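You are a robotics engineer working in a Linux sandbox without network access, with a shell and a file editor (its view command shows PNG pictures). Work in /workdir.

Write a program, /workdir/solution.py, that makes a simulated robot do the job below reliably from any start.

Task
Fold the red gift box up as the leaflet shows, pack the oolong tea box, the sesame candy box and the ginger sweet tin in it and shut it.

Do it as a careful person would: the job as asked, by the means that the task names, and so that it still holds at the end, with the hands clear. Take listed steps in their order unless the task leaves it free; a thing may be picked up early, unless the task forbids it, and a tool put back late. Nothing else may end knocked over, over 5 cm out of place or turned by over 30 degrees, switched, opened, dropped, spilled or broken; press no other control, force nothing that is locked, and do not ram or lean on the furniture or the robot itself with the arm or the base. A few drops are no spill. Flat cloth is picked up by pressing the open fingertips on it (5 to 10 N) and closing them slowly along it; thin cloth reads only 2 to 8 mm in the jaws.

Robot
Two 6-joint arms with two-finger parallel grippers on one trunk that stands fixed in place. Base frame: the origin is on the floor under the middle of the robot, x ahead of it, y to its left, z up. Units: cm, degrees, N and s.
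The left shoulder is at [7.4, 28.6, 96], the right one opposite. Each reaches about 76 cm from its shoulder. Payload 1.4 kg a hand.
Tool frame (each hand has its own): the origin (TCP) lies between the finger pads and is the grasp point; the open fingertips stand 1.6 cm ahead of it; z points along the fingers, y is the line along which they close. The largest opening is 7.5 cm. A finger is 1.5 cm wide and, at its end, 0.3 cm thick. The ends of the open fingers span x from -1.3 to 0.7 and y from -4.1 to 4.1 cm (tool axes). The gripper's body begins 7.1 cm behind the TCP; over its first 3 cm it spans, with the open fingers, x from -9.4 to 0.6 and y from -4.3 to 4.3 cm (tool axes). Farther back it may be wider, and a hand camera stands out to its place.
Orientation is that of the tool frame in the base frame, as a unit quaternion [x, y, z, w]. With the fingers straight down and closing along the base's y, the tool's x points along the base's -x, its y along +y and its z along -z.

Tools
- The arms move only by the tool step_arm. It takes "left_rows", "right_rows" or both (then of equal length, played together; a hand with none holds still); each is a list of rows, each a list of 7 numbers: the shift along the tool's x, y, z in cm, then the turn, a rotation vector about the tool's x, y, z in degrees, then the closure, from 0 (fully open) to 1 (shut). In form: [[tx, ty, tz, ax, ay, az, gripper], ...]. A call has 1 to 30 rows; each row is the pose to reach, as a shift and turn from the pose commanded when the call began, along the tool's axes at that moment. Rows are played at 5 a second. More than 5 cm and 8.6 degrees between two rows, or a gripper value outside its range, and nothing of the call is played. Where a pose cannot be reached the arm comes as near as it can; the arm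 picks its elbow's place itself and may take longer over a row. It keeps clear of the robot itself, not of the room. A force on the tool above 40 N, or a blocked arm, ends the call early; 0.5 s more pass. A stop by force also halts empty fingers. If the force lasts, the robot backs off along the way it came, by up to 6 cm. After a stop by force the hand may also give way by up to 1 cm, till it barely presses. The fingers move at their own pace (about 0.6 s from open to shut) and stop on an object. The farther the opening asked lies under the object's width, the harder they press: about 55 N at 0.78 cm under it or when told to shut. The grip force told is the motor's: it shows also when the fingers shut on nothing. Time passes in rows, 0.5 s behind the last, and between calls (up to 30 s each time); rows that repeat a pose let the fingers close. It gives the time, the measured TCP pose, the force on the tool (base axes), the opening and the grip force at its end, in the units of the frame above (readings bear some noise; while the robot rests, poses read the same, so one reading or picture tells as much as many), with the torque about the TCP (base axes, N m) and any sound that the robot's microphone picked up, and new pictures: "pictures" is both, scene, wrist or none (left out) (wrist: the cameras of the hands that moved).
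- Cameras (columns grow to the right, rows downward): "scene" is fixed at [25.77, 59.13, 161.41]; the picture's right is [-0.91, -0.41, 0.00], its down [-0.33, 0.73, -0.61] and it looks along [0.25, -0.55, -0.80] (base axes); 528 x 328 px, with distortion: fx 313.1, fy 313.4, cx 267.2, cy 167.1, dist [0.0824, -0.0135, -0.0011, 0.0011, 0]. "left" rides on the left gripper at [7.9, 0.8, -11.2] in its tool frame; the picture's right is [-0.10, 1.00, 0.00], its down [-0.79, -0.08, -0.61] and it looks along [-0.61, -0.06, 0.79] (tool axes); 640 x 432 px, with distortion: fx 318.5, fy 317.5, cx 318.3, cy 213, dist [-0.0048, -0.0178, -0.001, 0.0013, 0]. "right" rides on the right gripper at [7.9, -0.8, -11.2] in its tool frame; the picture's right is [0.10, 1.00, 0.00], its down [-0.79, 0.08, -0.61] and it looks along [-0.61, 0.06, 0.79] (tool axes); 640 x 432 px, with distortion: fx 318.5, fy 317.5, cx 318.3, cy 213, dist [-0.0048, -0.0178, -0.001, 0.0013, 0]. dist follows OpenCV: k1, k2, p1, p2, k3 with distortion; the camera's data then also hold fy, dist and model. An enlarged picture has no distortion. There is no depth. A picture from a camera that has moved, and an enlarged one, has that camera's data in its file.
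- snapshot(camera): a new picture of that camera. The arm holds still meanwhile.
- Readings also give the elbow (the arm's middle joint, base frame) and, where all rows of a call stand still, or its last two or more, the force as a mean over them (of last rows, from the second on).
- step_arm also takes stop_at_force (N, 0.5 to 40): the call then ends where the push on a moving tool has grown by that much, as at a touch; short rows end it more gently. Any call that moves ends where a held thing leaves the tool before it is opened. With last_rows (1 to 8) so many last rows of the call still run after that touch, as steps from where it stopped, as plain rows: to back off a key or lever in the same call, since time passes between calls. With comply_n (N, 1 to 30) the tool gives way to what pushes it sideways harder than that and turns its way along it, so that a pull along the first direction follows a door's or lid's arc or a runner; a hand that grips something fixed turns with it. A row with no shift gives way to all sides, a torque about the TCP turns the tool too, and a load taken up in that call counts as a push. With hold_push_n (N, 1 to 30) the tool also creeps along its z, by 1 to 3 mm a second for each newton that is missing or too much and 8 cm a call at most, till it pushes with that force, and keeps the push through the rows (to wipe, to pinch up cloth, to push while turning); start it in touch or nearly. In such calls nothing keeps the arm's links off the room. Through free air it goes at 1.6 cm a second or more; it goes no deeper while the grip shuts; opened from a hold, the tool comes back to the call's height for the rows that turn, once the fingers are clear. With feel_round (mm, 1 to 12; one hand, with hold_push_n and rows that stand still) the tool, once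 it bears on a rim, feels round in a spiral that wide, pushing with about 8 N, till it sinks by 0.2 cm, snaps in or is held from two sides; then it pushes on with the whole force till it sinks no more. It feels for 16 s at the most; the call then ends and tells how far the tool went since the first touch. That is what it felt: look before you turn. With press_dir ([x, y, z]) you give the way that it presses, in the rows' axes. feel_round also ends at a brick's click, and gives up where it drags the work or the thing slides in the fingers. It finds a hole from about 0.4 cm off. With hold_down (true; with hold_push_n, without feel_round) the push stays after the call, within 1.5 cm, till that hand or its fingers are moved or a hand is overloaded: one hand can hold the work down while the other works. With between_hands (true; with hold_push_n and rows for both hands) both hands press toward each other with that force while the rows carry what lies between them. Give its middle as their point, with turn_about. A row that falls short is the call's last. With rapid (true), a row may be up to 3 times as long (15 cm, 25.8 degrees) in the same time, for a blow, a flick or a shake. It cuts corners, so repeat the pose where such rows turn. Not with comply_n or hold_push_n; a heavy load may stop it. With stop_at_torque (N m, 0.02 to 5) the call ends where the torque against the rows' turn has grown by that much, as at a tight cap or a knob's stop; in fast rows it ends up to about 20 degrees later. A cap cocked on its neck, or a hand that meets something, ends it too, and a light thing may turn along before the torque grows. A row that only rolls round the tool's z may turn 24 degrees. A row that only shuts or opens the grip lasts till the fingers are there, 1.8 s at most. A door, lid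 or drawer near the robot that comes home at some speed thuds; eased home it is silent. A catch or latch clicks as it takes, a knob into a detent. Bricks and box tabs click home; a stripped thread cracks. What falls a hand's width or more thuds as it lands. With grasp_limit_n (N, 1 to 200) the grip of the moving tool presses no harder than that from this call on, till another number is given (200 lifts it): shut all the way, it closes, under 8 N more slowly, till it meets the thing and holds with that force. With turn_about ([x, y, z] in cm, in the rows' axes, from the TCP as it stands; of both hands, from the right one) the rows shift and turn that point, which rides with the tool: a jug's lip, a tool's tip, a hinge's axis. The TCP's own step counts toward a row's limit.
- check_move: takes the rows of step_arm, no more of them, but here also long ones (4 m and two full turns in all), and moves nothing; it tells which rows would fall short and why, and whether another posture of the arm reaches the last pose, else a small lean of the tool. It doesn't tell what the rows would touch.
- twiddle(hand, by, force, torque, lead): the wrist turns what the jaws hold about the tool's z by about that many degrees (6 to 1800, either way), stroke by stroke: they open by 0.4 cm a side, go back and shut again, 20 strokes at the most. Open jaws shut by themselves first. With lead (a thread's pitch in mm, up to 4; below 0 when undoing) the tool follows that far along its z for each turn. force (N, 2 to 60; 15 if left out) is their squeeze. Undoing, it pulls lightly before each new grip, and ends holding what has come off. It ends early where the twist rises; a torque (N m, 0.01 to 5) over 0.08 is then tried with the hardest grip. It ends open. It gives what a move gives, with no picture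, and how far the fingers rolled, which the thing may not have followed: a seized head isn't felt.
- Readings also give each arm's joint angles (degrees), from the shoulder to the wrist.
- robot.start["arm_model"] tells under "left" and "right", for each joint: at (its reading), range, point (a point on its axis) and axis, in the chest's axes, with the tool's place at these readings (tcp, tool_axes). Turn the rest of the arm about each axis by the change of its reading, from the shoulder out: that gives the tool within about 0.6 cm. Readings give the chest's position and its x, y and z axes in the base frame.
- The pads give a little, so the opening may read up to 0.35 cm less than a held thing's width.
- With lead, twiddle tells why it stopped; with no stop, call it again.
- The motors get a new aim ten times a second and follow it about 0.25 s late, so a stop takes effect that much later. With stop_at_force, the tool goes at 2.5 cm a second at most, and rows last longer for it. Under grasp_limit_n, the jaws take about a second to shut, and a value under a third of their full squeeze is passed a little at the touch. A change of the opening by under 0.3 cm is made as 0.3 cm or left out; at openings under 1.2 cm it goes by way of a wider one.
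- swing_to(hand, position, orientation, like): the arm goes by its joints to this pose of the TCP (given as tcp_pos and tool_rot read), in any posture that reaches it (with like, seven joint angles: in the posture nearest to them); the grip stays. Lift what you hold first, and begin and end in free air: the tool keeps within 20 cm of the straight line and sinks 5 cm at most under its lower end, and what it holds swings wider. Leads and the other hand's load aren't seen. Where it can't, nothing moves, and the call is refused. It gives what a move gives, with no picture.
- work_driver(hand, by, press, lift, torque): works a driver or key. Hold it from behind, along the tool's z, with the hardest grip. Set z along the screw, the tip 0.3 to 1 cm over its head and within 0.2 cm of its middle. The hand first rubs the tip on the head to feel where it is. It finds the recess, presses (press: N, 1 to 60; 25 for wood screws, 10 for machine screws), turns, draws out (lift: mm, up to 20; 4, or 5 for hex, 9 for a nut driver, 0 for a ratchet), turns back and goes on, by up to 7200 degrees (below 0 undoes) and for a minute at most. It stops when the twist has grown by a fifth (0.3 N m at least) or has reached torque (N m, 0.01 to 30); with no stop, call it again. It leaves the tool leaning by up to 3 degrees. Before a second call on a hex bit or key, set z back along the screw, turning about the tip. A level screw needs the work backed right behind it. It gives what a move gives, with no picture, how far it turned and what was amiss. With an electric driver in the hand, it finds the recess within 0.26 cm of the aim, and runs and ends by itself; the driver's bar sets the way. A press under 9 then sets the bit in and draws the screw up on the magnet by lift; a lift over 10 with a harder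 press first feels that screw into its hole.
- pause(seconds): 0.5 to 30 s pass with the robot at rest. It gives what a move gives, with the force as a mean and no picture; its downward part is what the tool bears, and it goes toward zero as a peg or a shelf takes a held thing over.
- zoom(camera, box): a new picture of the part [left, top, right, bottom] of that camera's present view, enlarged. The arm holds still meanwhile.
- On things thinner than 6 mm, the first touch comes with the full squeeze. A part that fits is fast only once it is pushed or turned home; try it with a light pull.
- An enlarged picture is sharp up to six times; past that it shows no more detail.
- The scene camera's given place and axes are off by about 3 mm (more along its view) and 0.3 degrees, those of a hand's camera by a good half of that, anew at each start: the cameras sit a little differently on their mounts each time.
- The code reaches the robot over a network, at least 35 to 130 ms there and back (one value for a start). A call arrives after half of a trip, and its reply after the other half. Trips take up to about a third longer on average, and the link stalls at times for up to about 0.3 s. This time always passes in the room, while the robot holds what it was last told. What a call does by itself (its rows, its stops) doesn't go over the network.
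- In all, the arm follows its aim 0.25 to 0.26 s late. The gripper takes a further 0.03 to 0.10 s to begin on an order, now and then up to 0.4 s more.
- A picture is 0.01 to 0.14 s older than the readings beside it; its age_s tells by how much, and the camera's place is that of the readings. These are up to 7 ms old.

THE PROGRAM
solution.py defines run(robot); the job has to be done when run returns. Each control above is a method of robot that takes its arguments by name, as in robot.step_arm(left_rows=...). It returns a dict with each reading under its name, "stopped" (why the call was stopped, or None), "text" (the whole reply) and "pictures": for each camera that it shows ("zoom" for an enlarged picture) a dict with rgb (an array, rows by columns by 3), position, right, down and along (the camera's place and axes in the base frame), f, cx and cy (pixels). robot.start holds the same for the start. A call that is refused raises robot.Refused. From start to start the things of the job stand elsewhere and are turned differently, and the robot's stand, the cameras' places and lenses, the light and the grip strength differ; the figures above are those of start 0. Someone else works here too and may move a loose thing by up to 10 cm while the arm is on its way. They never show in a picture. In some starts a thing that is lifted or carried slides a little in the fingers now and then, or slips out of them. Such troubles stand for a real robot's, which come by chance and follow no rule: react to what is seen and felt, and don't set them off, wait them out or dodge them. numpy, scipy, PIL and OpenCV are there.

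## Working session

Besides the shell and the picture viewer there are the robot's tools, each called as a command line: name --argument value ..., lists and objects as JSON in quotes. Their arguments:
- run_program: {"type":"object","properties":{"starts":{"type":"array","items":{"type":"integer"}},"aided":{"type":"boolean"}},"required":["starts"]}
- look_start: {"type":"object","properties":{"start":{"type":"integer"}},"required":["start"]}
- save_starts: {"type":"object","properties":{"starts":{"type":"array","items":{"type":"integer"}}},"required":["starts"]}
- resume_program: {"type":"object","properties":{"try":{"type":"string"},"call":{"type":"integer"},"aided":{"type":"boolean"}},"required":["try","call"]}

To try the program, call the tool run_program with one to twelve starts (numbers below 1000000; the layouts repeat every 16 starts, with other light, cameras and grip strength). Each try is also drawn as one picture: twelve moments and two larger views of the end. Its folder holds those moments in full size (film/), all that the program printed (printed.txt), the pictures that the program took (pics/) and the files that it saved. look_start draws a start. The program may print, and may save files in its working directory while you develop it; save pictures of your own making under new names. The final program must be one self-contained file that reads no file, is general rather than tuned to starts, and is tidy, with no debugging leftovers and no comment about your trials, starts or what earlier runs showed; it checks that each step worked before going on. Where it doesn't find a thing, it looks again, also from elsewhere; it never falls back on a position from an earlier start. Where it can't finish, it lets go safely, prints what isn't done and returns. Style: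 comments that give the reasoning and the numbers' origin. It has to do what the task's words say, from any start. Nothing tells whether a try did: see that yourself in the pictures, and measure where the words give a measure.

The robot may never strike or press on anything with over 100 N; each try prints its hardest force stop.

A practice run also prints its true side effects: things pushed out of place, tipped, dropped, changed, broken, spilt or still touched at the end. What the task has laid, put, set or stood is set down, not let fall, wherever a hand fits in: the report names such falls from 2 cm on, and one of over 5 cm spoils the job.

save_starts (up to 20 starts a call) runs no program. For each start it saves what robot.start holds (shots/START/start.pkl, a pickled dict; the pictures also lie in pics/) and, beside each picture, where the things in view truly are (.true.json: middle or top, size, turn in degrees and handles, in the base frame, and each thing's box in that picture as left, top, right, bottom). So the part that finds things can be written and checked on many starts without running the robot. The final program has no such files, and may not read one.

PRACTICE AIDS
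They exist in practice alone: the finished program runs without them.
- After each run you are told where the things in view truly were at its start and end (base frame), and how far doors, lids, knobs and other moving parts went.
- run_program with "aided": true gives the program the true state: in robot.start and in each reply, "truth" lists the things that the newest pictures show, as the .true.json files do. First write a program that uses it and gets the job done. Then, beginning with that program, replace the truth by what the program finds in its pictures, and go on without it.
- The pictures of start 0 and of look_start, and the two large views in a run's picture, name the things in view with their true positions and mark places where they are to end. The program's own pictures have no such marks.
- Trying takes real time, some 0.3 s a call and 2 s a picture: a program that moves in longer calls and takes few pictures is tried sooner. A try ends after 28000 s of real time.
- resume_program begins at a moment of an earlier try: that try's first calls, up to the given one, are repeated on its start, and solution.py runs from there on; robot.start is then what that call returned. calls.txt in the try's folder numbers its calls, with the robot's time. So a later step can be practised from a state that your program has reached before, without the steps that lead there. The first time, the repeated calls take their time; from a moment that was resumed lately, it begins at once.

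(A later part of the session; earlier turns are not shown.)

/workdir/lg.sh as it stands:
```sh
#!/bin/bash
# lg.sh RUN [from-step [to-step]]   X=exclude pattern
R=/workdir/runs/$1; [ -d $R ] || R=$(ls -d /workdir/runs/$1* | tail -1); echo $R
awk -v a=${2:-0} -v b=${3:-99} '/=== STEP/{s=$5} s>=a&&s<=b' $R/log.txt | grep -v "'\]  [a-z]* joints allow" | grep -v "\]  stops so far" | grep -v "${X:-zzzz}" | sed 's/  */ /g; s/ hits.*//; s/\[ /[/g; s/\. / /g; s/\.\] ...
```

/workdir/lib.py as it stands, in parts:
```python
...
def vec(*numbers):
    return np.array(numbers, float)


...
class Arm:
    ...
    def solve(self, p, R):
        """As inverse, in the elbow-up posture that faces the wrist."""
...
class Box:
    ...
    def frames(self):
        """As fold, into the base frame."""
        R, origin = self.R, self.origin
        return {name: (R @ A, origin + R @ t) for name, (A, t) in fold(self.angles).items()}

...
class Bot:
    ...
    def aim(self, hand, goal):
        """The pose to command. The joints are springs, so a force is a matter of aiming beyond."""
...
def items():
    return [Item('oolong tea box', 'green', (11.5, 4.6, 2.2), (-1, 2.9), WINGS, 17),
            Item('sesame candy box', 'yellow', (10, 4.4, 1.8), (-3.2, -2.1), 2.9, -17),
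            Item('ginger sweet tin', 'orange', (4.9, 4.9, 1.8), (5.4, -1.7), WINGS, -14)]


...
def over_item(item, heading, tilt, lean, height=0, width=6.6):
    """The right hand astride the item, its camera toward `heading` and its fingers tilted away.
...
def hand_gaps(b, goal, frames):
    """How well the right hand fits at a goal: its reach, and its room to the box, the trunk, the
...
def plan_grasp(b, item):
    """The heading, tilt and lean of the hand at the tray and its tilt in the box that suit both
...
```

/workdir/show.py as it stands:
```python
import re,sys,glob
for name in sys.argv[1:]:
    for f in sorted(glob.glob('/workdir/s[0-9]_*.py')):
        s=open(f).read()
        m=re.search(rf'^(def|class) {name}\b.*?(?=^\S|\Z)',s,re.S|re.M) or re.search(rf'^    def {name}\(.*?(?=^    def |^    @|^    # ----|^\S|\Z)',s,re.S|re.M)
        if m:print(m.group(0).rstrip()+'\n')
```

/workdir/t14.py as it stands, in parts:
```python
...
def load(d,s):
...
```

```bash
cd /workdir && N=115 W=170 X="zzzz" ./lg.sh 089_start122 9 10 | cut -c1-190; python3 show.py pack pick
```

```text
/workdir/runs/089_start122
656  === STEP 9 pack oolong tea box real 1900
660  go pick:2491 r tip [43.4 18.1 6.6] goal [42.2 22.6 8.8] F [0.4 -0.1 2.1] w 6.58 g 0
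661  item shift:2486 oolong True [33.6 -33.1 74.4 5.3] moved [-3.4 -1.1 0 -78.7] ([33.8, -34.1, 75.5], 5.0, 0)
662  go pick:2491 r tip [45.1 11.2 7 ] goal [44.2 15.5 8.7] F [-0.2 1.1 0.2] w 6.58 g 0
663  item shift:2486 oolong True [34 -33.9 74.3 5.3] moved [0.4 -0.8 -0.1 0 ] ([33.8, -34.1, 75.5], 5.0, 0)
664  go pick:2497 r tip [44.1 13.4 2.2] goal [42.9 18.4 3.9] F [2.4 -4 8.8] w 6.58 g 0
665  item shift:2486 oolong True [33.9 -33.9 74.3 5.3] moved [-0.1 -0.1 0.1 0 ] ([33.8, -34.1, 75.5], 5.0, 0)
666  go pick:2505 r tip [44.8 14.8 2.1] goal [42.8 18.6 3.6] F [-1.6 -1.3 3.2] w 6.58 g 0
667  go pick:2505 r tip [45.2 16.6 1.6] goal [42.2 19.4 1.8] F [-0.5 -6.9 21.6] w 6.61 g 0
668  ! pick:2505 ['r'] stopped in row 2 (right hand): the force on the tool passed its limit at 43 N (the readings are from after the stop); the commanded pose is now the
668  go pick:2505 r tip [45.8 16.6 1.7] goal [42.2 19.4 0.8] F [-0.8 0.9 1.7] w 6.61 g 1
669  go bring_in:2598 r tip [45.5 16.4 1.7] goal [45.7 16.5 2.1] F [1.1 -1.1 1.1] w 6.58 g 0
670  go bring_in:2598 r tip [45.4 16.4 1.8] goal [45.7 16.5 2.1] F [-0.2 0.3 0.2] w 7.50 g 0
671  go bring_in:2598 r tip [44.9 14.5 9.8] goal [44.9 14.7 10.3] F [0 -1 -2.6] w 7.50 g 0
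674  go pick:2491 r tip [44.7 18.4 8.5] goal [45 18.7 8.7] F [0.1 1.5 -0.5] w 6.50 g 0
675  item shift:2486 oolong True [36.3 -36.8 74.5 7.3] moved [0.3 -0.8 0.1 7.3] ([36.2, -37.1, 75.5], 6.0, 0)
676  go pick:2497 r tip [43.7 21.5 3.8] goal [44.1 21.9 4.2] F [1.1 -2.7 0.5] w 6.50 g 0
677  item shift:2486 oolong True [36 -37 74.9 5.9] moved [-0.3 -0.2 0.3 -1.4] ([36.2, -37.1, 75.5], 6.0, 0)
678  go pick:2505 r tip [44.1 21.8 3.9] goal [44.3 21.9 4.1] F [0.4 -1.3 -0.4] w 6.50 g 0
679  go pick:2505 r tip [43.6 22.7 2.4] goal [43.6 22.7 2.3] F [1.5 -2.5 0.8] w 6.50 g 0
680  go pick:2505 r tip [43.5 23 1.6] goal [43.6 22.7 1.3] F [1.4 0.5 1.1] w 6.50 g 0
681  go pick:2507 r tip [43.7 22.7 1.2] goal [43.6 22.7 1.3] F [-0.1 -0.3 0.9] w 4.79 g 11
682  go pick:2516 r tip [45.2 20.8 6 ] goal [45 20.9 6.3] F [0.5 -2.2 -0.1] w 2.52 g 0
684  go set_down:2532 r tip [-1.4 -0.6 13.3] goal [-1 -0.3 11.5] F [-6.4 0.8 1 ] w 0.00 g 28
686  see set_down:2532 [39.5 12.1 -121.4] err [-0.1 0.1 -0.2] Lwalltop=90(81) Linner=90(98) Rwalltop=89(80) Rinner=90(99)
687  item set_down:2536 oolong False [39.5 13.4 86.5 -121.4] moved [0 0 0 0] ([35.0, -37.0, 75.5], 5.0, 0)
688  go bring_in:2598 r tip [-1.3 -0.6 14.6] goal [-1.2 -0.7 13.5] F [-1.6 -0.1 -0.1] w 0.00 g 28
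689  go bring_in:2598 r tip [1.6 -0.8 22.4] goal [1.3 -1 21.5] F [6.2 -0.8 -2.8] w 0.00 g 28
691  go look_in:2559 r tip [2.3 -1.1 14 ] goal [2.5 -0.4 12.6] F [3.4 0.6 -0.9] w 7.50 g 0
693  see look_in:2559 [39.5 12.1 -121.5] err [-0.1 0.1 -0.2] Lwalltop=90(81) Linner=90(98) Rwalltop=89(80) Rinner=90(99)
695  item lies_in_box:2574 oolong False [42.5 11.5 74.3 -121.5] moved [0 0 0 0] ([35.0, -37.0, 75.5], 5.0, 0)
699  go find_item:2470 r tip [41 6.7 24.5] goal [40.9 6.5 24.3] F [0.3 0.2 0.1] w 7.50 g 0
702  go pick:2491 r tip [45 18 8.7] goal [45.5 17.9 8.7] F [-0.7 -0.1 1.4] w 6.61 g 0
703  item shift:2486 oolong True [35.2 -36.8 74.2 6.3] moved [0.2 -0.8 -0.2 6.3] ([35.0, -37.0, 75.5], 5.0, 0)
704  go pick:2497 r tip [44.3 20.7 3.6] goal [44.6 21 3.9] F [0.6 -1.7 0.9] w 6.61 g 0
705  item shift:2486 oolong True [35.1 -36.8 74.3 5.5] moved [-0.1 -0 0.1 -0.8] ([35.0, -37.0, 75.5], 5.0, 0)
706  go pick:2505 r tip [44.4 21.1 3.5] goal [44.5 21.1 3.6] F [1.5 -2 0.2] w 6.61 g 0
707  go pick:2505 r tip [43.8 21.8 1.8] goal [43.9 22 1.8] F [1 -1.1 0.9] w 6.61 g 0
708  go pick:2505 r tip [43.7 22.1 0.9] goal [43.9 22 0.8] F [1 0.3 1.1] w 6.61 g 0
709  go pick:2507 r tip [44 22.1 0.7] goal [43.9 22 0.8] F [1.3 0.2 0.8] w 4.82 g 7
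710  go pick:2516 r tip [45.5 20.1 5.5] goal [45.3 20.1 5.8] F [-0 -2.5 0.8] w 2.91 g 0
712  go set_down:2532 r tip [-1.3 -0.7 13.2] goal [-1 -0 11.6] F [-4.6 0 1.7] w 0.00 g 9
714  see set_down:2532 [39.5 12.2 -121.9] err [-0.1 0.1 -0.7] Lwalltop=90(81) Linner=90(98) Rwalltop=89(80) Rinner=90(99)
715  item set_down:2536 oolong False [39.5 13.3 86.7 -121.9] moved [0 0 0 0] ([32.8, -36.7, 75.5], 1.0, 0)
716  go bring_in:2598 r tip [-1 -0.5 14.7] goal [-1 -0.6 13.7] F [-1.2 -0.7 0 ] w 0.00 g 10
717  go bring_in:2598 r tip [1.7 -0.7 22.6] goal [1.5 -0.9 21.7] F [7.6 -1 -3.9] w 0.00 g 10
719  go look_in:2559 r tip [2.3 -1.1 14.2] goal [2.6 -0.3 12.6] F [2.9 -0.3 -0.4] w 7.50 g 0
721  see look_in:2559 [39.5 12.1 -121.6] err [-0.1 0.1 -0.3] Lwalltop=90(81) Linner=90(98) Rwalltop=89(80) Rinner=90(99)
723  item lies_in_box:2574 oolong False [42.5 11.5 74.3 -121.6] moved [0 0 0 0] ([32.8, -36.7, 75.5], 1.0, 0)
727  go find_item:2470 r tip [41 6.8 24.4] goal [40.9 6.6 24.3] F [2.1 -0.9 -0.7] w 7.50 g 0
730  go pick:2491 r tip [46 16.4 8.7] goal [46.3 16.2 8.7] F [-0.6 1.2 1.4] w 6.58 g 0
731  item shift:2486 oolong True [32.9 -36.7 74.6 1.7] moved [-0.1 -0.7 0.2 1.7] ([32.8, -36.7, 75.5], 1.0, 0)
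732  go pick:2497 r tip [45.2 18.6 3.9] goal [45.5 18.9 4.3] F [1 0.4 0.3] w 6.58 g 0
733  item shift:2486 oolong True [33 -36.5 74.5 1.7] moved [0.1 0.2 -0.1 0 ] ([32.8, -36.7, 75.5], 1.0, 0)
734  go pick:2505 r tip [45 19 3.6] goal [45.2 19.1 3.8] F [0.1 -1 0.4] w 6.58 g 0
735  go pick:2505 r tip [44.6 20 2.1] goal [44.7 20 2 ] F [1.5 -4 2.1] w 6.58 g 0
736  go pick:2505 r tip [44.6 20 2 ] goal [44.7 20 1 ] F [1.6 -3.5 13.6] w 6.58 g 0
737  go pick:2511 r tip [46.7 16.5 8.2] goal [46.8 16.6 9 ] F [-0.5 1.1 -0.5] w 6.58 g 0
740  go pick:2491 r tip [46.3 16.4 8.4] goal [46.6 16.4 8.8] F [-1.2 0.9 0.3] w 6.58 g 0
741  item shift:2486 oolong True [32.9 -36.5 74.6 2.5] moved [-0.1 -0.5 0.2 2.5] ([32.8, -36.7, 75.5], 1.0, 0)
742  go pick:2497 r tip [45.4 18.5 3.8] goal [45.7 19 4.3] F [0.3 -1.4 1.2] w 6.58 g 0
743  item shift:2486 oolong True [32.8 -36.5 74.7 2.5] moved [-0.1 0 0.1 0 ] ([32.8, -36.7, 75.5], 1.0, 0)
744  go pick:2505 r tip [45.3 19.2 3.9] goal [45.6 19.1 4 ] F [0.7 -1.5 0.6] w 6.58 g 0
745  go pick:2505 r tip [44.9 20.1 2.2] goal [45 20 2.2] F [-0 0.6 0.7] w 6.58 g 0
746  go pick:2505 r tip [44.9 20 1.2] goal [45 20 1.2] F [1.7 -2.7 -0.5] w 6.58 g 0
747  go pick:2507 r tip [45 20.1 1.2] goal [45 20 1.2] F [1 0 1.4] w 4.70 g 12
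748  go pick:2516 r tip [46.4 18.2 6 ] goal [46.3 18.1 6.2] F [-0.5 0.4 -0.8] w 4.70 g 12
750  go set_down:2532 r tip [-1 -0.6 12.7] goal [-1 0 11.6] F [6.5 -1 -2 ] w 4.70 g 12
752  see set_down:2532 [39.5 12.2 -121.9] err [-0.1 0.1 -0.7] Lwalltop=90(81) Linner=90(98) Rwalltop=89(80) Rinner=90(99)
753  item set_down:2536 oolong True [39.4 12.7 86.1 -124.2] moved [-0 -0.3 -0 -2.3] ([39.5, 12.5, 87.0], 58.0, 8)
754  go set_down:2545 r tip [-1.4 0.6 9 ] goal [-1.2 0.6 7.4] F [-5.1 0 0.6] w 4.70 g 11
755  go set_down:2545 r tip [-1.2 1.9 5.3] goal [-1.2 1.9 4.9] F [6 -0.9 0 ] w 4.70 g 12
756  go set_down:2545 r tip [-1.4 3.1 3.9] goal [-1.2 3.1 3.6] F [2 1 -0.3] w 4.70 g 12
757  go set_down:2545 r tip [-1.3 3 1.7] goal [-1.2 3.1 1.5] F [0.1 0.6 0 ] w 4.70 g 11
758  go let_item_go:2523 r tip [-1.4 3.1 1.5] goal [-1.5 3.1 1.5] F [3.2 -0.2 -0.5] w 4.68 g 10
759  go let_item_go:2523 r tip [-1.5 3.1 1.6] goal [-1.5 3.1 1.5] F [-0.1 0.4 0.6] w 4.68 g 11
760  go let_item_go:2525 r tip [-1.7 3.1 1.6] goal [-1.5 3.1 1.5] F [-0.4 -0.3 0.4] w 5.68 g 0
761  go let_item_go:2526 r tip [-1.3 -0.6 10.7] goal [-1.5 -0.8 11.4] F [5 -0.4 -1.6] w 5.68 g 0
762  go look_in:2559 r tip [1.8 -0.8 13.5] goal [2.5 -0.3 12.6] F [-7.6 0.7 1.4] w 7.50 g 0
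764  see look_in:2559 [39.5 12.1 -121.5] err [-0.1 0.1 -0.3] Lwalltop=90(81) Linner=90(98) Rwalltop=89(80) Rinner=90(99)
766  item lies_in_box:2574 oolong True [42.5 11.2 74.3 -123 ] moved [0 -0.3 0 -1.5] ([42.9, 11.2, 75.4], 58.0, 0)
766  === STEP 10 pack sesame candy box real 2073
770  go find_item:2470 r tip [40.9 6.9 24.5] goal [40.9 7 24.7] F [0.6 0.7 1.2] w 7.50 g 0
773  go pick:2491 r tip [38.5 10.4 8.8] goal [38.9 10.9 9 ] F [-0.7 2.1 0.9] w 6.50 g 0
774  item shift:2486 sesame True [31.7 -26.5 74.3 2.7] moved [-0.3 -0.5 -0.1 -3.3] ([32.0, -26.8, 75.3], 2.0, 0)
775  go pick:2497 r tip [37.1 12.4 4 ] goal [37.6 12.7 4 ] F [-0.6 1.4 0.5] w 6.50 g 0
776  item shift:2486 sesame True [31.7 -26.6 74.6 2.7] moved [-0 -0 0.3 0 ] ([32.0, -26.8, 75.3], 2.0, 0)
777  go pick:2505 r tip [37.5 12.8 3.8] goal [37.5 12.9 3.9] F [0.4 -1.2 0.5] w 6.50 g 0
778  go pick:2505 r tip [36.9 13.7 2.1] goal [36.9 13.8 2.1] F [1 -1.1 0.6] w 6.50 g 0
779  go pick:2505 r tip [36.8 14 1.2] goal [36.9 13.8 1.1] F [1.7 -1.1 1.1] w 6.50 g 0
780  go pick:2507 r tip [36.9 13.9 1 ] goal [36.9 13.8 1.1] F [0.3 0.2 1.4] w 4.31 g 12
781  ! pick:2516 ['r'] stopped in row 5 (right hand): the held thing left the tool; the commanded pose is now the measured one stopped in row 5 (right hand): the held thi
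781  go pick:2516 r tip [38.4 12.1 6 ] goal [38.2 11.9 6.1] F [0.4 -0.2 0 ] w 2.63 g 0
782  go bring_in:2598 r tip [38.6 11.9 6.2] goal [38.4 11.9 6.4] F [0 0.5 -2.4] w 1.43 g 0
783  go bring_in:2598 r tip [38.5 11.8 6.3] goal [38.4 11.9 6.4] F [0.1 -0.4 -0.4] w 7.45 g 0
784  go bring_in:2598 r tip [39.8 9.8 14.2] goal [39.7 10 14.5] F [0.4 0 -1.1] w 7.45 g 0
787  go pick:2491 r tip [39.3 9.8 9.1] goal [39.4 10 9 ] F [0.7 1.5 1 ] w 6.75 g 0
788  item shift:2486 sesame True [31 -26.4 74.1 2.3] moved [-0 -0.4 -0.3 -3.7] ([31.2, -26.8, 75.3], 2.0, 0)
789  go pick:2497 r tip [37.8 12 3.8] goal [37.9 12.1 3.8] F [0.7 -1.8 1.2] w 6.75 g 0
790  item shift:2486 sesame True [31.1 -26.5 74 2.3] moved [0.1 -0.1 -0.1 0 ] ([31.2, -26.8, 75.3], 2.0, 0)
791  go pick:2505 r tip [37.9 12.3 3.2] goal [37.8 12.4 3.2] F [-1 0.1 -0.2] w 6.75 g 0
792  go pick:2505 r tip [37.3 13.2 1.4] goal [37.2 13.3 1.4] F [-0.5 -0.2 1.8] w 6.75 g 0
793  go pick:2505 r tip [37 13.5 0.6] goal [37.2 13.3 0.4] F [0.5 -0.5 1.7] w 6.75 g 0
794  go pick:2507 r tip [37.1 13.4 0.4] goal [37.2 13.3 0.4] F [2.9 -1.9 1.1] w 4.28 g 10
795  go pick:2516 r tip [38.6 11.5 5.2] goal [38.5 11.4 5.4] F [-0.4 1.5 -1.4] w 4.31 g 11
797  go set_down:2532 r tip [-3.1 -0.9 11.2] goal [-3.3 -0.1 11.6] F [7.7 -0.8 -1.5] w 4.31 g 12
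799  see set_down:2532 [39.4 12.2 -121.9] err [-0.1 0.2 -0.7] Lwalltop=90(81) Linner=90(98) Rwalltop=89(80) Rinner=90(99)
800  item set_down:2536 sesame True [39.5 15.1 84.7 -115.9] moved [-0.6 0 0 6 ] ([40.1, 14.3, 86.0], 59.0, 6)
801  go set_down:2545 r tip [-0.9 -0.6 6.6] goal [-1.3 -0.5 7.4] F [-3.8 0.6 -0.9] w 4.31 g 12
802  go set_down:2545 r tip [-1.5 -1.3 5.6] goal [-1.3 -1.4 4.9] F [-0.5 -0.5 0.6] w 4.31 g 12
803  go set_down:2545 r tip [-1.2 -2.3 3.5] goal [-1.3 -2.3 3.6] F [-4.9 0.9 -1.8] w 4.31 g 12
804  go set_down:2545 r tip [-1.4 -2.2 1.6] goal [-1.3 -2.3 1.4] F [5 -1.4 0.2] w 4.31 g 12
805  go let_item_go:2523 r tip [-3.7 -2.3 1.6] goal [-3.8 -2.3 1.4] F [4.1 -1.3 0 ] w 4.31 g 12
806  go let_item_go:2523 r tip [-3.7 -2.3 1.6] goal [-3.8 -2.3 1.4] F [3.9 -1.5 -0.1] w 4.31 g 12
807  go let_item_go:2525 r tip [-4 -2.4 1.6] goal [-3.8 -2.3 1.4] F [1 -0.2 1.4] w 5.52 g 0
def pack(b, item):
    """See that the item lies in the box, and within its part of the floor."""
    for _ in range(3):
        if not (item.tilt and lies_in_box(b, item)):
            bring_in(b, item)
        x = (item.corners(item.place) - b.box.origin) @ b.box.R[:, 0]
        if -WINGS < x.min() and x.max() < item.limit:
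            return
        attempt(b, 'right', slide_item, item)

def pick(b, item):
    """Home in on the item with the hand's camera and lift it with a light grip."""
    def over(*how):
        return over_item(item, *plan, *how)

    def shift():
        """By how much a new picture moves the item's corners; None if it does not show the item."""
        before = item.corners(item.place)
        if fit_item(item, b.view('right')):
            return np.abs(item.corners(item.place) - before).max()

    for _ in range(4):      # till it is seen where it was expected
        plan, tilt = plan_grasp(b, item)
        b.travel('right', over(8))
        moved = shift()
        if moved is None or moved < 3:
            break
    for _ in range(4):
        if moved is not None and moved < 5:
            b.track('right', over(3.2), speed=2)
            moved = shift()
        if moved is None or moved < .7:
            break
    if moved is None or moved > 1.5:
        item.missed += [item.place] * (moved is None)
        item.place = None
        return
    b.track('right', over(2.8), over(1), over(0), speed=1.2)
    if b.pose('right')[0][2] < over(0).p[2] + .8:       # else a finger has landed on something
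        b.move('right', *[over(0, 0)] * 8, grasp_limit_n=9)
    if abs(b.width('right') - item.size[1]) > .7:
        item.plans.append(plan)
        b.relax('right')
        b.move('right', *[over(0)] * 3, over(8))
        item.place = None
        return
    p, R, item.tilt = over(0).p, over(0).R, tilt
    b.load['right'] = [(*R.T @ (corner - p), .3) for corner in item.corners(item.place)]
    b.move('right', over(1, 0), over(5, 0), speed=1.5)
```

```bash
cd /workdir && python3 show.py bring_in plan_grasp over_item find_item set_down; sed -n 86,104p s4_bot.py; sed -n 1,40p pic.py; grep -n "66[0-8]" runs/089_start122/calls.txt | cut -c1-200 | head
```

```text
def bring_in(b, item):
    """An item that slips out on the way is found and picked up again."""
    for _ in range(7):
        try:
            if not b.load['right']:
                if item.place is None and not find_item(b, item):
                    if item.tilt and lies_in_box(b, item):
                        return
                    raise Stuck(f'the {item.name} is nowhere to be seen')
                pick(b, item)
            if b.load['right']:
                set_down(b, item)
                if lies_in_box(b, item):
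                    return
        except (Dropped, Bumped):
            if abs(b.width('right') - item.size[1]) > .7 or not b.load['right']:
                b.load['right'], item.place = [], None
            near_box = np.linalg.norm(b.tip('right')[:2]) < 18
            b.back_off('right')
            if near_box and item.tilt and not b.load['right'] and lies_in_box(b, item):
                return
    raise Stuck(f'the {item.name} cannot be brought into the box')

def plan_grasp(b, item):
    """The heading, tilt and lean of the hand at the tray and its tilt in the box that suit both
    places best. Where the two tilts differ, the item comes level in the fingers as it is set down."""
    frames = b.box.frames()
    walls = {name: frame for name, frame in frames.items() if 'wall' in name}       # the lid gives way

    def cost(goals, panels):
        """Gaps under 2 cm count; those under 0.5 cm are within the arm's own error, and count far more."""
        gaps = np.array([hand_gaps(b, goal, panels) for goal in goals]).min(0)
        return (np.maximum(2 - gaps, 0) ** 2).sum() + 12 * np.maximum(.5 - gaps[[0, 2, 4]], 0).sum()

    placing = {tilt: cost(into_box(b, item, tilt, item.spot, item.size[1] + 1), walls) for tilt in range(15, 41, 5)}
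    headings = range(0, 360, 30) if item.round else (item.place[3], item.place[3] + 180)
    plans = []
    for plan in itertools.product(headings, range(10, 41, 5), (0, 10, -10, 15, -15)):
        _, tilt, lean = plan
        goal = over_item(item, *plan)
        tips = goal.p + np.outer((3.7, -3.7), goal.R[:, 1])     # must not land on the tray's rim
        on_rim = max(3 - np.abs(off_rim(b.tray, tips) + .3).min(), 0)
        tried = sum(np.exp(-np.linalg.norm(wrap(vec(*plan) - old) / (50, 12, 25))) for old in item.plans)
        in_box, later = min((placing[t] + .02 * (t - tilt) ** 2, t) for t in placing)
        # Much tilt spoils the camera's view, and with much lean one finger stands on the tray.
        slant = .02 * (abs(lean) + tilt) + .01 * max(tilt - 28, 0) ** 2 + 5 * (abs(lean) > 10)
        plans.append((in_box + slant + .7 * on_rim ** 2 + 6 * tried, plan, later))
    best = (np.inf,)
    for known, plan, later in sorted(plans):    # the arm's reach takes long to work out, so it comes last
        if known < best[0]:
            best = min(best, (known + cost([over_item(item, *plan, z) for z in (0, 4, 8)], frames), plan, later))
    return best[1:]

def over_item(item, heading, tilt, lean, height=0, width=6.6):
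    """The right hand astride the item, its camera toward `heading` and its fingers tilted away.
    Higher up it keeps to the camera's side, which brings the whole item into the picture."""
    heading += 0 if item.round else wrap(item.place[3] - heading, 180)
    R = rot_z(heading) @ rot_x(lean) @ aimed(180, tilt, 0)
    place = item.place[:3] + rot_z(heading) @ (ramp(height, (1, 0), (8, 4)), 0, HOLD + height)
    return Goal(place - R @ PADS, R, closure_for(width))

def find_item(b, item):
    """Search the scene and the right hand's view; failing that, look again from elsewhere.
    Tells whether the item is seen on the tray or the table."""
    x, y = b.tray[:2]
    lookouts = [(min(x, 46) - 9, y, 100), (32, -30, 98), (36, -12, 104), (30, -42, 100)]
    for place in (None, *lookouts):
        if place:
            b.travel('right', Goal(place, DOWN, 0))
        views = [b.view('scene'), b.view('right')]
        if any(search_item(b, item, views, reach) for reach in ((1, 12, 40) if place else (1,))):
            return True
    missed, item.missed = item.missed, []
    return bool(missed) and find_item(b, item)

def set_down(b, item):
    """Carry the item into the box, allowing for any slip in the fingers, and let it go."""
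    b.approach('right', lambda: into_box(b, item, item.tilt, item.spot, 0)[0])
    p, R = b.pose('right')
    unslipped = vec(*p + R @ PADS - (0, 0, HOLD), b.box.place[2])
    item.place, item.level = unslipped.copy(), unslipped[2]
    fit_item(item, b.view('right'))
    if b.width('right') < 1:
        raise Dropped
    tipped = abs(item.place[3] - unslipped[3]) > 8      # the fit takes it for level, and so turns it
    along, _, up = np.clip((item.place - unslipped)[:3] @ b.box.R, (-2, 0, -.8), (2, 0, 0)) * (not tipped)
    spot = item.spot[0] - along * (not item.round), item.spot[1]    # the fingers hide too much of the tin
    # A long box goes down midway between the side walls, where it has room to come level if it has
    # tipped in the fingers. The hand then has to give way as the box pivots on its lower end.
    way = into_box(b, item, item.tilt, spot if item.round else (-1, spot[1]), 0)
    b.track('right', *[goal.shifted((0, 0, -up)) for goal in way[1:]], speed=1.5)
    bottom = way[-1].shifted((0, 0, -up))
    for _ in range(5):
        lag = (b.pose('right')[0] - bottom.p) @ b.box.R
        if lag[2] < .9:
            break
        b.relax('right')
        bottom = bottom.shifted(np.clip(lag[0], -.7, .7) * b.box.R[:, 0])
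        b.move('right', Goal(bottom.p, bottom.R, force=vec(0, 0, -5)), speed=1)
    let_item_go(b, item, spot, -up)

        B = self.box.R
        return Goal(self.box.origin + B @ (np.array(place, float) - R @ point), B @ R, closure,
                    None if force is None else B @ np.array(force, float))

    def aim(self, hand, goal):
        """The pose to command. The joints are springs, so a force is a matter of aiming beyond."""
        if goal.raw:
            return goal.p, goal.R
        arm = self.arm[hand]
        q, miss = arm.inverse(goal.p, goal.R, self.joints(hand), 12)
        if miss > .1:
            q = arm.solve(goal.p, goal.R)[0]
        p1, R1, points, axes = arm.chain(q)
        q = q - self.offsets[hand].at(q - self.offsets[hand].at(q)) + self.trim[hand]
        if goal.force is not None:
            q = q + np.degrees(np.cross(axes, p1 + R1 @ goal.on - points) @ goal.force / 100 / STIFFNESS)
        p2, R2 = arm.pose(q)
        return goal.p + p2 - p1, R2 @ R1.T @ goal.R

"""pic.py RUN cols width t0:t1[:cam] ... | n numbers: pictures of the records with those call numbers"""
import sys,pickle,glob,os,numpy as np,cv2
def run_dir(r):return sorted(glob.glob(f'/workdir/runs/{r}*'))[-1] if not os.path.isdir(f'/workdir/runs/{r}') else f'/workdir/runs/{r}'
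def records(r):
    d=run_dir(r);f=open(d+'/rec.pkl','rb');R=[]
    while f.peek(1):R.append(pickle.load(f))
    if not os.path.exists(d+'/hash.pkl'):pickle.dump({int(cv2.imread(p).sum(dtype=np.int64)):p for p in glob.glob(d+'/pics/*.png')},open(d+'/hash.pkl','wb'))
    H=pickle.load(open(d+'/hash.pkl','rb'))
    for x in R:
        x['run']=os.path.basename(d)
        for v in x['views']:v['file']=H.get(v['hash'])
    return R
def mosaic(ims,cols,w):
    h=int(w*.66);W=np.zeros((h*((len(ims)+cols-1)//cols),w*cols,3),np.uint8)
    for i,(t,im) in enumerate(ims):
        k=min(w/im.shape[1],h/im.shape[0]);im=cv2.resize(im,None,fx=k,fy=k,interpolation=cv2.INTER_AREA if k<1 else cv2.INTER_CUBIC)[:h,:w].copy();cv2.putText(im,t,(3,13),0,.45,(255,255,0),1)
        W[h*(i//cols):h*(i//cols)+im.shape[0],w*(i%cols):w*(i%cols)+im.shape[1]]=im
    cv2.imwrite('/workdir/v.png',W)
if __name__=='__main__':
    ims=[]
    for a in sys.argv[3:]:
        if not a[0].isdigit() or '_' in a:R=records(a);continue
        n,_,k=a.partition('.');x=min(R,key=lambda x:abs(x['n']-int(n)))
        ims+=[(f"{x['run'][4:]} {x['n']}",cv2.imread(v['file'])) for i,v in enumerate(x['views']) if k=='' or i==int(k)]
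    mosaic(ims,int(sys.argv[1]),int(sys.argv[2]))
439:439 661.6 s step_arm
440:440 665.6 s step_arm
660:660 1039.6 s step_arm
661:661 1039.7 s snapshot
662:662 1045.4 s step_arm
663:663 1045.4 s snapshot
664:664 1046.7 s step_arm
665:665 1046.7 s snapshot
666:666 1047.8 s step_arm
667:667 1048.8 s step_arm
```

```bash
cd /workdir && python3 show.py hand_gaps furniture_gap; python3 pic.py 2 620 089_start122 661 663 665 675; cat > t28.py <<'EOF'
from t14 import *
b=load('runs/089_start122',9)
it=items()[0]
for place in((37,-32,74.4,84),(33.6,-33.1,74.4,5.3)):
    it.place=vec(*place)
    plan,t=plan_grasp(b,it);print(plan,t,b.tray,b.edge)
    for z in(8,3.2,0):
        g=over_item(it,*plan,z);a=b.arm['right'];q,m=a.solve(g.p,g.R);q2,m2=a.solve(*b.aim('right',g));print(z,q,m,q2,m2,hand_gaps(b,g,b.box.frames()))
print(a.low,a.high)
EOF
python3 t28.py
```

```text
def hand_gaps(b, goal, frames):
    """How well the right hand fits at a goal: its reach, and its room to the box, the trunk, the
    things on the table and the furniture."""
    q, miss = b.arm['right'].solve(goal.p, goal.R)
    S = b.arm['right'].spheres(q, goal.closure)
    return [b.arm['right'].slack(q) / 5 - 4 * miss, panel_gap(frames, S) + .5, 1.5 * trunk_gap(S),
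            (S[20:, 2] - S[20:, 3]).min() - TABLE - 2.6, furniture_gap(b.edge, S)]

def furniture_gap(edge, S):
    """Room to the cabinet at the table's right end, and to the leaflet's stand at its far side."""
    x, y, _, r = S.T
    cabinet = np.maximum(edge + 26 - x, y + 49)
    return (np.minimum(cabinet, edge + 55 - x) - r).min()

(np.float64(264.0), 20, 10) 20 [ 33. -26.   4.] 16.5
8 [-15.4   9.  127.   37.5  68.6 -99.9] 0.008761978748141205 [ -15.     9.5  126.7   37.8   69.  -101.8] 0.015206686682668658 [np.float64(3.575140041444449), 9.5, np.float64(10.332140427092162), np.float64(12.19841000797427), np.float64(6.2820480714305065)]
3.2 [ -9.9  15.2 133.2  23.1  69.4 -94. ] 0.003062327851049001 [ -9.5  15.8 132.6  23.4  69.7 -96. ] 0.004012011210754341 [np.float64(4.777806572904032), 9.5, np.float64(8.664847892482534), np.float64(7.393050804352308), np.float64(5.995688719350942)]
0 [ -7.3  21.  135.6  13.9  69.8 -91.3] 0.001965190668615349 [ -7.   21.7 134.9  14.4  70.1 -93.3] 0.002334752383267463 [np.float64(5.325064503631895), 9.5, np.float64(9.221911826170626), np.float64(4.191707417670623), np.float64(5.8646985218695535)]
(np.float64(185.3), 15, 10) 20 [ 33. -26.   4.] 16.5
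8 [ -1.   -4.5 141.6  26.8  98.   -8.7] 0.0007701072925134498 [ -0.6  -3.7 141.3  26.9  98.5 -10.4] 0.000503590979190055 [np.float64(6.669843434329253), 9.5, np.float64(5.569024184050294), np.float64(12.364615827896793), np.float64(11.150089280468851)]
3.2 [ -0.3   9.7 140.8  13.4  98.1  -8.1] 0.002737922846129666 [  0.   10.5 140.2  13.9  98.7  -9.9] 0.002581266522286302 [np.float64(6.8237767795584725), 9.5, np.float64(1.6314857791097959), np.float64(7.56353747981583), np.float64(10.970514930952067)]
0 [ -0.1  18.5 139.9   5.5  98.2  -7.8] 0.010036995871323118 [  0.3  19.4 139.    6.2  98.7  -9.6] 0.008612582647707284 [np.float64(6.977658353434657), 9.5, np.float64(2.2622422758753107), np.float64(4.35783671155337), np.float64(11.086630388734445)]
[-148.  -88.    2.  -88.    2. -118.] [173. 118. 175.  88. 178. 118.]
```

View /workdir/v.png

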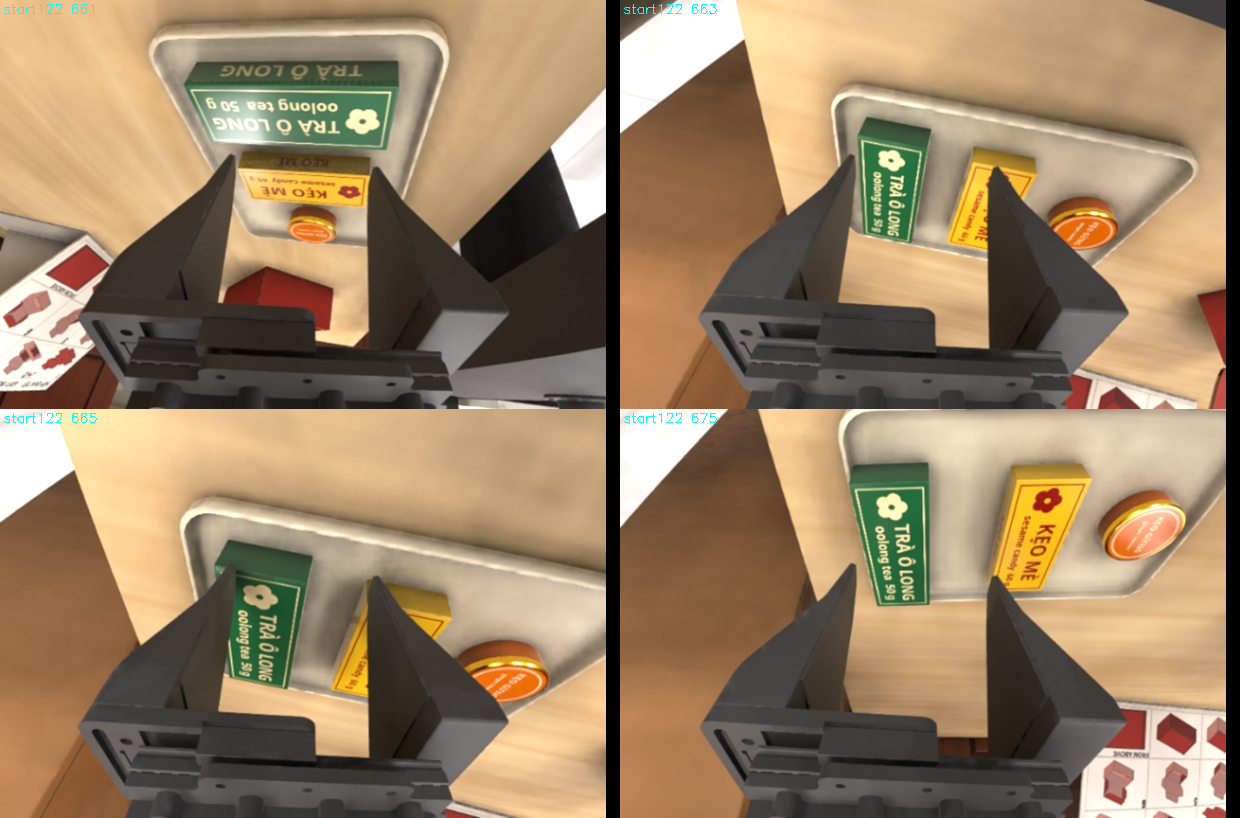

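```bash
cd /workdir && sed -n 105,146p s4_bot.py; N=30 W=400 X="zzzz" ./lg.sh 089_start122 8 9 | cut -c1-420; python3 show.py look_in make_ready; grep -h "out of reach" runs/08[6-9]_start*/log.txt | cut -c13-400 | sed 's/right hand out of reach, approached as far as the arm can//' | cut -c1-260 | sort | awk '{k=$2; c[k]++; if(c[k]<=4)print}'
```

```text
    def rows(self, hand, goals, speed, turn):
        """Poses through the goals, at most `speed` cm and `turn` degrees apart, all within reach."""
        arm, q, closure = self.arm[hand], self.joints(hand), self.closure[hand]
        rows, last = [], self.command[hand]
        for goal in goals:
            self.goal[hand] = goal
            closure = closure if goal.closure is None else goal.closure
            target = self.aim(hand, goal)
            for p, R in between(last, target, steps(last, target, speed, turn)):
                q, miss = arm.inverse(p, R, q)
                if miss > .1:
                    p, R = arm.pose(np.clip(q, arm.low + 1, arm.high - 1))
                rows.append((p, R, closure))
            last = target
        return rows

    def play(self, rows, **options):
        """Send up to 30 of the rows; gives how many of them were played."""
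        call, source, last = {h: [] for h in rows}, [], dict(self.command)
        for i, row in enumerate(zip(*rows.values())):
            count = max(steps(last[h], r, 4.9, 8.5) for h, r in zip(rows, row))
            if i and len(source) + count > 30:
                break
            source += [i] * count
            for h, (p, R, closure) in zip(rows, row):
                p0, R0 = self.command[h]
                call[h] += [[*map(float, R0.T @ (p1 - p0)), *map(float, to_vector(R0.T @ R1)), float(closure)]
                            for p1, R1 in between(last[h], (p, R), count)]
                last[h] = p, R
        self.now = self.robot.step_arm(**{h + '_rows': call[h] for h in rows}, **options)
        done = source[-1] + 1
        if self.now['stopped']:
            # Any stop makes the measured poses the commanded ones, for both hands.
            row = re.search(r'row (\d+)', self.now['stopped'])
            done = source[min(int(row.group(1)), len(source)) - 1] + 1 if row else done
            last = {h: self.reading(h) for h in END}
        elif 'out of reach' in self.now['text']:
            last.update({h: self.reading(h) for h in rows})
        self.command = last
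        self.closure.update({h: rows[h][done - 1][2] for h in rows})
        return done

/workdir/runs/089_start122
640  === STEP 8 make_ready real 1842
640  place make_ready:2637 [40 12 -122]
641  go carry:1380 r tip [-0.7 -9.7 4 ] goal [-0.6 -9.7 4 ] F [2 0.8 0 ] w 0.22 g 58
642  go press:1388 r tip [3.9 -6.4 3.4] goal [3.4 -6.4 3.9] F [3 -0.1 14.9] w 0.22 g 57
643  see hold:1423 [39.6 12 -120.8] err [-0 0.1 0.4] Lwalltop=90(81) Linner=90(98) Rwalltop=89(80) Rinner=90(99)
644  go release:1398 r tip [3.2 -6 3.7] goal [3.1 -6.1 3.9] F [0.5 0.3 5.6] w 0.22 g 58
645  go release:1398 r tip [3.2 -6.2 3.7] goal [3.1 -6.1 3.9] F [2.8 0 4.2] w 0.22 g 58
646  go release:1400 r tip [3.1 -6.2 3.9] goal [3.1 -6.1 3.9] F [-0.6 0.6 2.3] w 0.22 g 58
647  go release:1401 r tip [3.1 -6.2 3.8] goal [3.1 -6.1 3.9] F [-0.7 0.5 -0.5] w 4.54 g 0
648  go release:1402 r tip [3.1 -6.5 10.4] goal [3.1 -6.7 11 ] F [-0.5 1.4 -0.9] w 4.54 g 0
650  go let_go:1409 r tip [39.9 15.2 19.8] goal [40.1 14.8 20.3] F [-2 1.7 0.4] w 4.54 g 0
651  ! look_in:2559 ['r'] right hand out of reach, approached as far as the arm can: row 29 (row 29: joint 4 at its end (1 is at the shoulder); short by 1.9 cm and 3.0 degrees)
653  go look_in:2559 r tip [3.1 -5.1 11.4] goal [2.6 -0.5 12.5] F [-6.2 0.2 0.9] w 7.50 g 0
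655  see look_in:2559 [39.5 12.1 -121.3] err [-0.1 0.1 -0.1] Lwalltop=90(81) Linner=90(98) Rwalltop=89(80) Rinner=90(99)
655  learn look_in:2559 right
656  learn look_in:2560 right
656  === STEP 9 pack oolong tea box real 1900
660  go pick:2491 r tip [43.4 18.1 6.6] goal [42.2 22.6 8.8] F [0.4 -0.1 2.1] w 6.58 g 0
661  item shift:2486 oolong True [33.6 -33.1 74.4 5.3] moved [-3.4 -1.1 0 -78.7] ([33.8, -34.1, 75.5], 5.0, 0)
662  go pick:2491 r tip [45.1 11.2 7 ] goal [44.2 15.5 8.7] F [-0.2 1.1 0.2] w 6.58 g 0
663  item shift:2486 oolong True [34 -33.9 74.3 5.3] moved [0.4 -0.8 -0.1 0 ] ([33.8, -34.1, 75.5], 5.0, 0)
664  go pick:2497 r tip [44.1 13.4 2.2] goal [42.9 18.4 3.9] F [2.4 -4 8.8] w 6.58 g 0
665  item shift:2486 oolong True [33.9 -33.9 74.3 5.3] moved [-0.1 -0.1 0.1 0 ] ([33.8, -34.1, 75.5], 5.0, 0)
666  go pick:2505 r tip [44.8 14.8 2.1] goal [42.8 18.6 3.6] F [-1.6 -1.3 3.2] w 6.58 g 0
667  go pick:2505 r tip [45.2 16.6 1.6] goal [42.2 19.4 1.8] F [-0.5 -6.9 21.6] w 6.61 g 0
668  ! pick:2505 ['r'] stopped in row 2 (right hand): the force on the tool passed its limit at 43 N (the readings are from after the stop); the commanded pose is now the measured one stopped in row 2 (right hand): the force on the tool passed its limit at 43 N (the readings are from after the stop); the commanded pose is now the measured one
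668  go pick:2505 r tip [45.8 16.6 1.7] goal [42.2 19.4 0.8] F [-0.8 0.9 1.7] w 6.61 g 1
669  go bring_in:2598 r tip [45.5 16.4 1.7] goal [45.7 16.5 2.1] F [1.1 -1.1 1.1] w 6.58 g 0
670  go bring_in:2598 r tip [45.4 16.4 1.8] goal [45.7 16.5 2.1] F [-0.2 0.3 0.2] w 7.50 g 0
671  go bring_in:2598 r tip [44.9 14.5 9.8] goal [44.9 14.7 10.3] F [0 -1 -2.6] w 7.50 g 0
def look_in(b, item=None):
    """Look down into the box, which also sets the arm's offsets right for working in it."""
    b.approach('right', lambda: over_box(b, item))
    b.look('right')

def make_ready(b):
    """Turn the box so that the right arm reaches into it along its length."""
    keys = [('right', into_box(b, item, 25, item.spot, 0)[i]) for item in items() for i in (0, -1)]
    keys += [('right', over_box(b)), ('right', Grip.pose(b.box, 'right', True))]
    hold(b, 'right', b.best_place(PACK_PLACE, keys), wide=True)
    let_go(b)
    look_in(b)

  ! __init__:1325 ['l']  left hand out of reach, approached as far as the arm can: row 21 (row 21: joint 4 at its end (1 is at the shoulder); short by 1.1 cm and 1.0 degrees)
  ! __init__:1327 ['l']  left hand out of reach, approached as far as the arm can: row 3 (row 3: the arm would meet the robot's body; short by 0.5 cm and 0.0 degrees)
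  ! __init__:1327 ['l']  left hand out of reach, approached as far as the arm can: row 3 (row 3: the arm would meet the robot's body; short by 1.4 cm and 0.0 degrees)
  ! __init__:1327 ['l']  left hand out of reach, approached as far as the arm can: row 4 (row 4: the arm would meet the robot's body; short by 1.6 cm and 0.0 degrees)
  ! __init__:1328 ['l']  left hand out of reach, approached as far as the arm can: row 1 (row 1: the arm would meet the robot's body; short by 1.6 cm and 0.0 degrees)
  ! __init__:1328 ['l']  left hand out of reach, approached as far as the arm can: row 1 (row 1: the arm would meet the robot's body; short by 1.8 cm and 0.0 degrees)
  ! __init__:1328 ['l']  left hand out of reach, approached as far as the arm can: row 1 (row 1: the arm would meet the robot's body; short by 2.3 cm and 0.0 degrees)
  ! attempt:1422 ['l']  left hand out of reach, approached as far as the arm can: row 1 (row 1: the arm would meet the robot's body; short by 1.4 cm and 0.0 degrees)
  ! carry:1361 ['l']  left hand out of reach, approached as far as the arm can: row 1 (row 1: the arm would meet the robot's body; short by 1.3 cm and 0.0 degrees)
  ! carry:1361 ['l']  left hand out of reach, approached as far as the arm can: row 1 (row 1: the arm would meet the robot's body; short by 1.7 cm and 7.0 degrees)
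  ! carry:1361 ['l']  left hand out of reach, approached as far as the arm can: row 1 (row 1: the arm would meet the robot's body; short by 2.9 cm and 8.0 degrees)
  ! fold_back:1696 ['r']  : row 7 (row 7: the arm can't take that pose from this posture; short by 0.9 cm and 0.0 degrees)
  ! hands_off:2586 ['r']  : row 6 (row 6: the arm would meet the robot's body; short by 1.6 cm and 0.0 degrees)
  ! look_in:2448 ['r']  : row 1 (row 1: the arm can't take that pose from this posture; short by 0.4 cm and 2.0 degrees)
  ! look_in:2448 ['r']  : row 28 (row 28: the arm can't take that pose from this posture; short by 1.6 cm and 2.0 degrees)
  ! look_in:2448 ['r']  : row 29 (row 29: the arm can't take that pose from this posture; short by 0.5 cm and 1.0 degrees)
  ! look_in:2448 ['r']  : row 6 (row 6: the arm can't take that pose from this posture; short by 2.7 cm and 7.0 degrees)
  ! look_in:2539 ['r']  : row 1 (row 1: the arm can't take that pose from this posture; short by 1.4 cm and 3.0 degrees)
  ! look_in:2539 ['r']  : row 28 (row 28: the arm can't take that pose from this posture; short by 1.2 cm and 2.0 degrees)
  ! look_in:2539 ['r']  : row 29 (row 29: the arm can't take that pose from this posture; short by 0.8 cm and 1.0 degrees)
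  ! look_in:2559 ['r']  : row 1 (row 1: joint 4 at its end (1 is at the shoulder); short by 1.8 cm and 3.0 degrees)
  ! look_in:2559 ['r']  : row 1 (row 1: joint 4 at its end (1 is at the shoulder); short by 4.6 cm and 6.0 degrees)
  ! look_in:2559 ['r']  : row 29 (row 29: joint 4 at its end (1 is at the shoulder); short by 1.9 cm and 3.0 degrees)
  ! look_in:2559 ['r']  : row 29 (row 29: the arm can't take that pose from this posture; short by 0.6 cm and 1.0 degrees)
  ! pick:2397 ['r']  : row 10 (row 10: the arm can't take that pose from this posture; short by 1.1 cm and 1.0 degrees)
  ! pick:2397 ['r']  : row 10 (row 10: the arm would meet the robot's body; short by 0.8 cm and 1.0 degrees)
  ! pick:2403 ['r']  : row 1 (row 1: the arm would meet the robot's body; short by 1.6 cm and 1.0 degrees)
  ! pick:2411 ['r']  : row 1 (row 1: the arm would meet the robot's body; short by 1.2 cm and 0.0 degrees)
  ! pick:2411 ['r']  : row 1 (row 1: the arm would meet the robot's body; short by 1.2 cm and 1.0 degrees)
  ! pick:2411 ['r']  : row 1 (row 1: the arm would meet the robot's body; short by 1.3 cm and 0.0 degrees)
  ! pick:2416 ['r']  : row 1 (row 1: the arm would meet the robot's body; short by 2.9 cm and 1.0 degrees)
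  ! pick:2433 ['r']  : row 2 (row 2: the arm would meet the robot's body; short by 0.5 cm and 1.0 degrees)
  ! pick:2433 ['r']  : row 2 (row 2: the arm would meet the robot's body; short by 1.3 cm and 1.0 degrees)
  ! pick:2433 ['r']  : row 2 (row 2: the arm would meet the robot's body; short by 1.4 cm and 1.0 degrees)
  ! pick:2433 ['r']  : row 2 (row 2: the arm would meet the robot's body; short by 1.4 cm and 1.0 degrees)
  ! pick:2441 ['r']  : row 1 (row 1: the arm would meet the robot's body; short by 1.0 cm and 1.0 degrees)
  ! pick:2441 ['r']  : row 1 (row 1: the arm would meet the robot's body; short by 1.0 cm and 1.0 degrees)
  ! pick:2441 ['r']  : row 1 (row 1: the arm would meet the robot's body; short by 1.0 cm and 1.0 degrees)
  ! pick:2441 ['r']  : row 1 (row 1: the arm would meet the robot's body; short by 1.0 cm and 1.0 degrees)
  ! pick:2446 ['r']  : row 1 (row 1: the arm would meet the robot's body; short by 2.2 cm and 1.0 degrees)
  ! pick:2446 ['r']  : row 1 (row 1: the arm would meet the robot's body; short by 2.2 cm and 1.0 degrees)
  ! pick:2446 ['r']  : row 1 (row 1: the arm would meet the robot's body; short by 2.2 cm and 1.0 degrees)
  ! pick:2446 ['r']  : row 1 (row 1: the arm would meet the robot's body; short by 2.3 cm and 1.0 degrees)
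  ! pick:2471 ['r']  : row 2 (row 2: the arm can't take that pose from this posture; short by 0.4 cm and 1.0 degrees)
  ! pick:2491 ['r']  : row 14 (row 14: the arm can't take that pose from this posture; short by 0.8 cm and 2.0 degrees)
  ! prebend_back:1620 ['l']  left hand out of reach, approached as far as the arm can: row 3 (row 3: the arm would meet the robot's body; short by 0.5 cm and 2.0 degrees)
  ! press:1369 ['l']  left hand out of reach, approached as far as the arm can: row 1 (row 1: the arm would meet the robot's body; short by 0.8 cm and 7.0 degrees)
  ! release:1379 ['l']  left hand out of reach, approached as far as the arm can: row 1 (row 1: the arm would meet the robot's body; short by 0.2 cm and 8.0 degrees)
  ! release:1379 ['l']  left hand out of reach, approached as far as the arm can: row 1 (row 1: the arm would meet the robot's body; short by 0.5 cm and 8.0 degrees)
  ! release:1379 ['l']  left hand out of reach, approached as far as the arm can: row 1 (row 1: the arm would meet the robot's body; short by 0.7 cm and 5.0 degrees)
  ! release:1379 ['l']  left hand out of reach, approached as far as the arm can: row 1 (row 1: the arm would meet the robot's body; short by 0.9 cm and 0.0 degrees)
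  ! release:1381 ['l']  left hand out of reach, approached as far as the arm can: row 1 (row 1: the arm would meet the robot's body; short by 0.4 cm and 7.0 degrees)
  ! release:1381 ['l']  left hand out of reach, approached as far as the arm can: row 1 (row 1: the arm would meet the robot's body; short by 1.3 cm and 6.0 degrees)
  ! release:1381 ['l']  left hand out of reach, approached as far as the arm can: row 1 (row 1: the arm would meet the robot's body; short by 1.7 cm and 0.0 degrees)
  ! release:1382 ['l']  left hand out of reach, approached as far as the arm can: row 1 (row 1: the arm would meet the robot's body; short by 0.2 cm and 7.0 degrees)
  ! release:1382 ['l']  left hand out of reach, approached as far as the arm can: row 1 (row 1: the arm would meet the robot's body; short by 1.3 cm and 6.0 degrees)
  ! release:1382 ['l']  left hand out of reach, approached as far as the arm can: row 1 (row 1: the arm would meet the robot's body; short by 1.7 cm and 0.0 degrees)
  ! set_down:2430 ['r']  : row 14 (row 14: joint 4 at its end (1 is at the shoulder); short by 1.7 cm and 1.0 degrees)
  ! set_down:2532 ['r']  : row 10 (row 10: the arm can't take that pose from this posture; short by 0.8 cm and 1.0 degrees) | the right forearm leant on something, up to 12 N
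  ! set_down:2532 ['r']  : row 5 (row 5: the arm would meet the robot's body; short by 2.3 cm and 1.0 degrees) | the right forearm leant on something, up to 12 N
  ! turn_page:1599 ['l']  left hand out of reach, approached as far as the arm can: row 1 (row 1: the arm would meet the other arm; short by 1.3 cm and 2.0 degrees)
  ! turn_page:1599 ['l']  left hand out of reach, approached as far as the arm can: row 2 (row 2: the arm would meet the other arm; short by 0.6 cm and 1.0 degrees)
  ! twist_tuck:2167 ['l']  left hand out of reach, approached as far as the arm can: row 1 (row 1: the arm can't take that pose from this posture; short by 0.0 cm and 3.0 degrees)
  ! twist_tuck:2179 ['l']  left hand out of reach, approached as far as the arm can: row 1 (row 1: the arm can't take that pose from this posture; short by 0.0 cm and 5.0 degrees)
```

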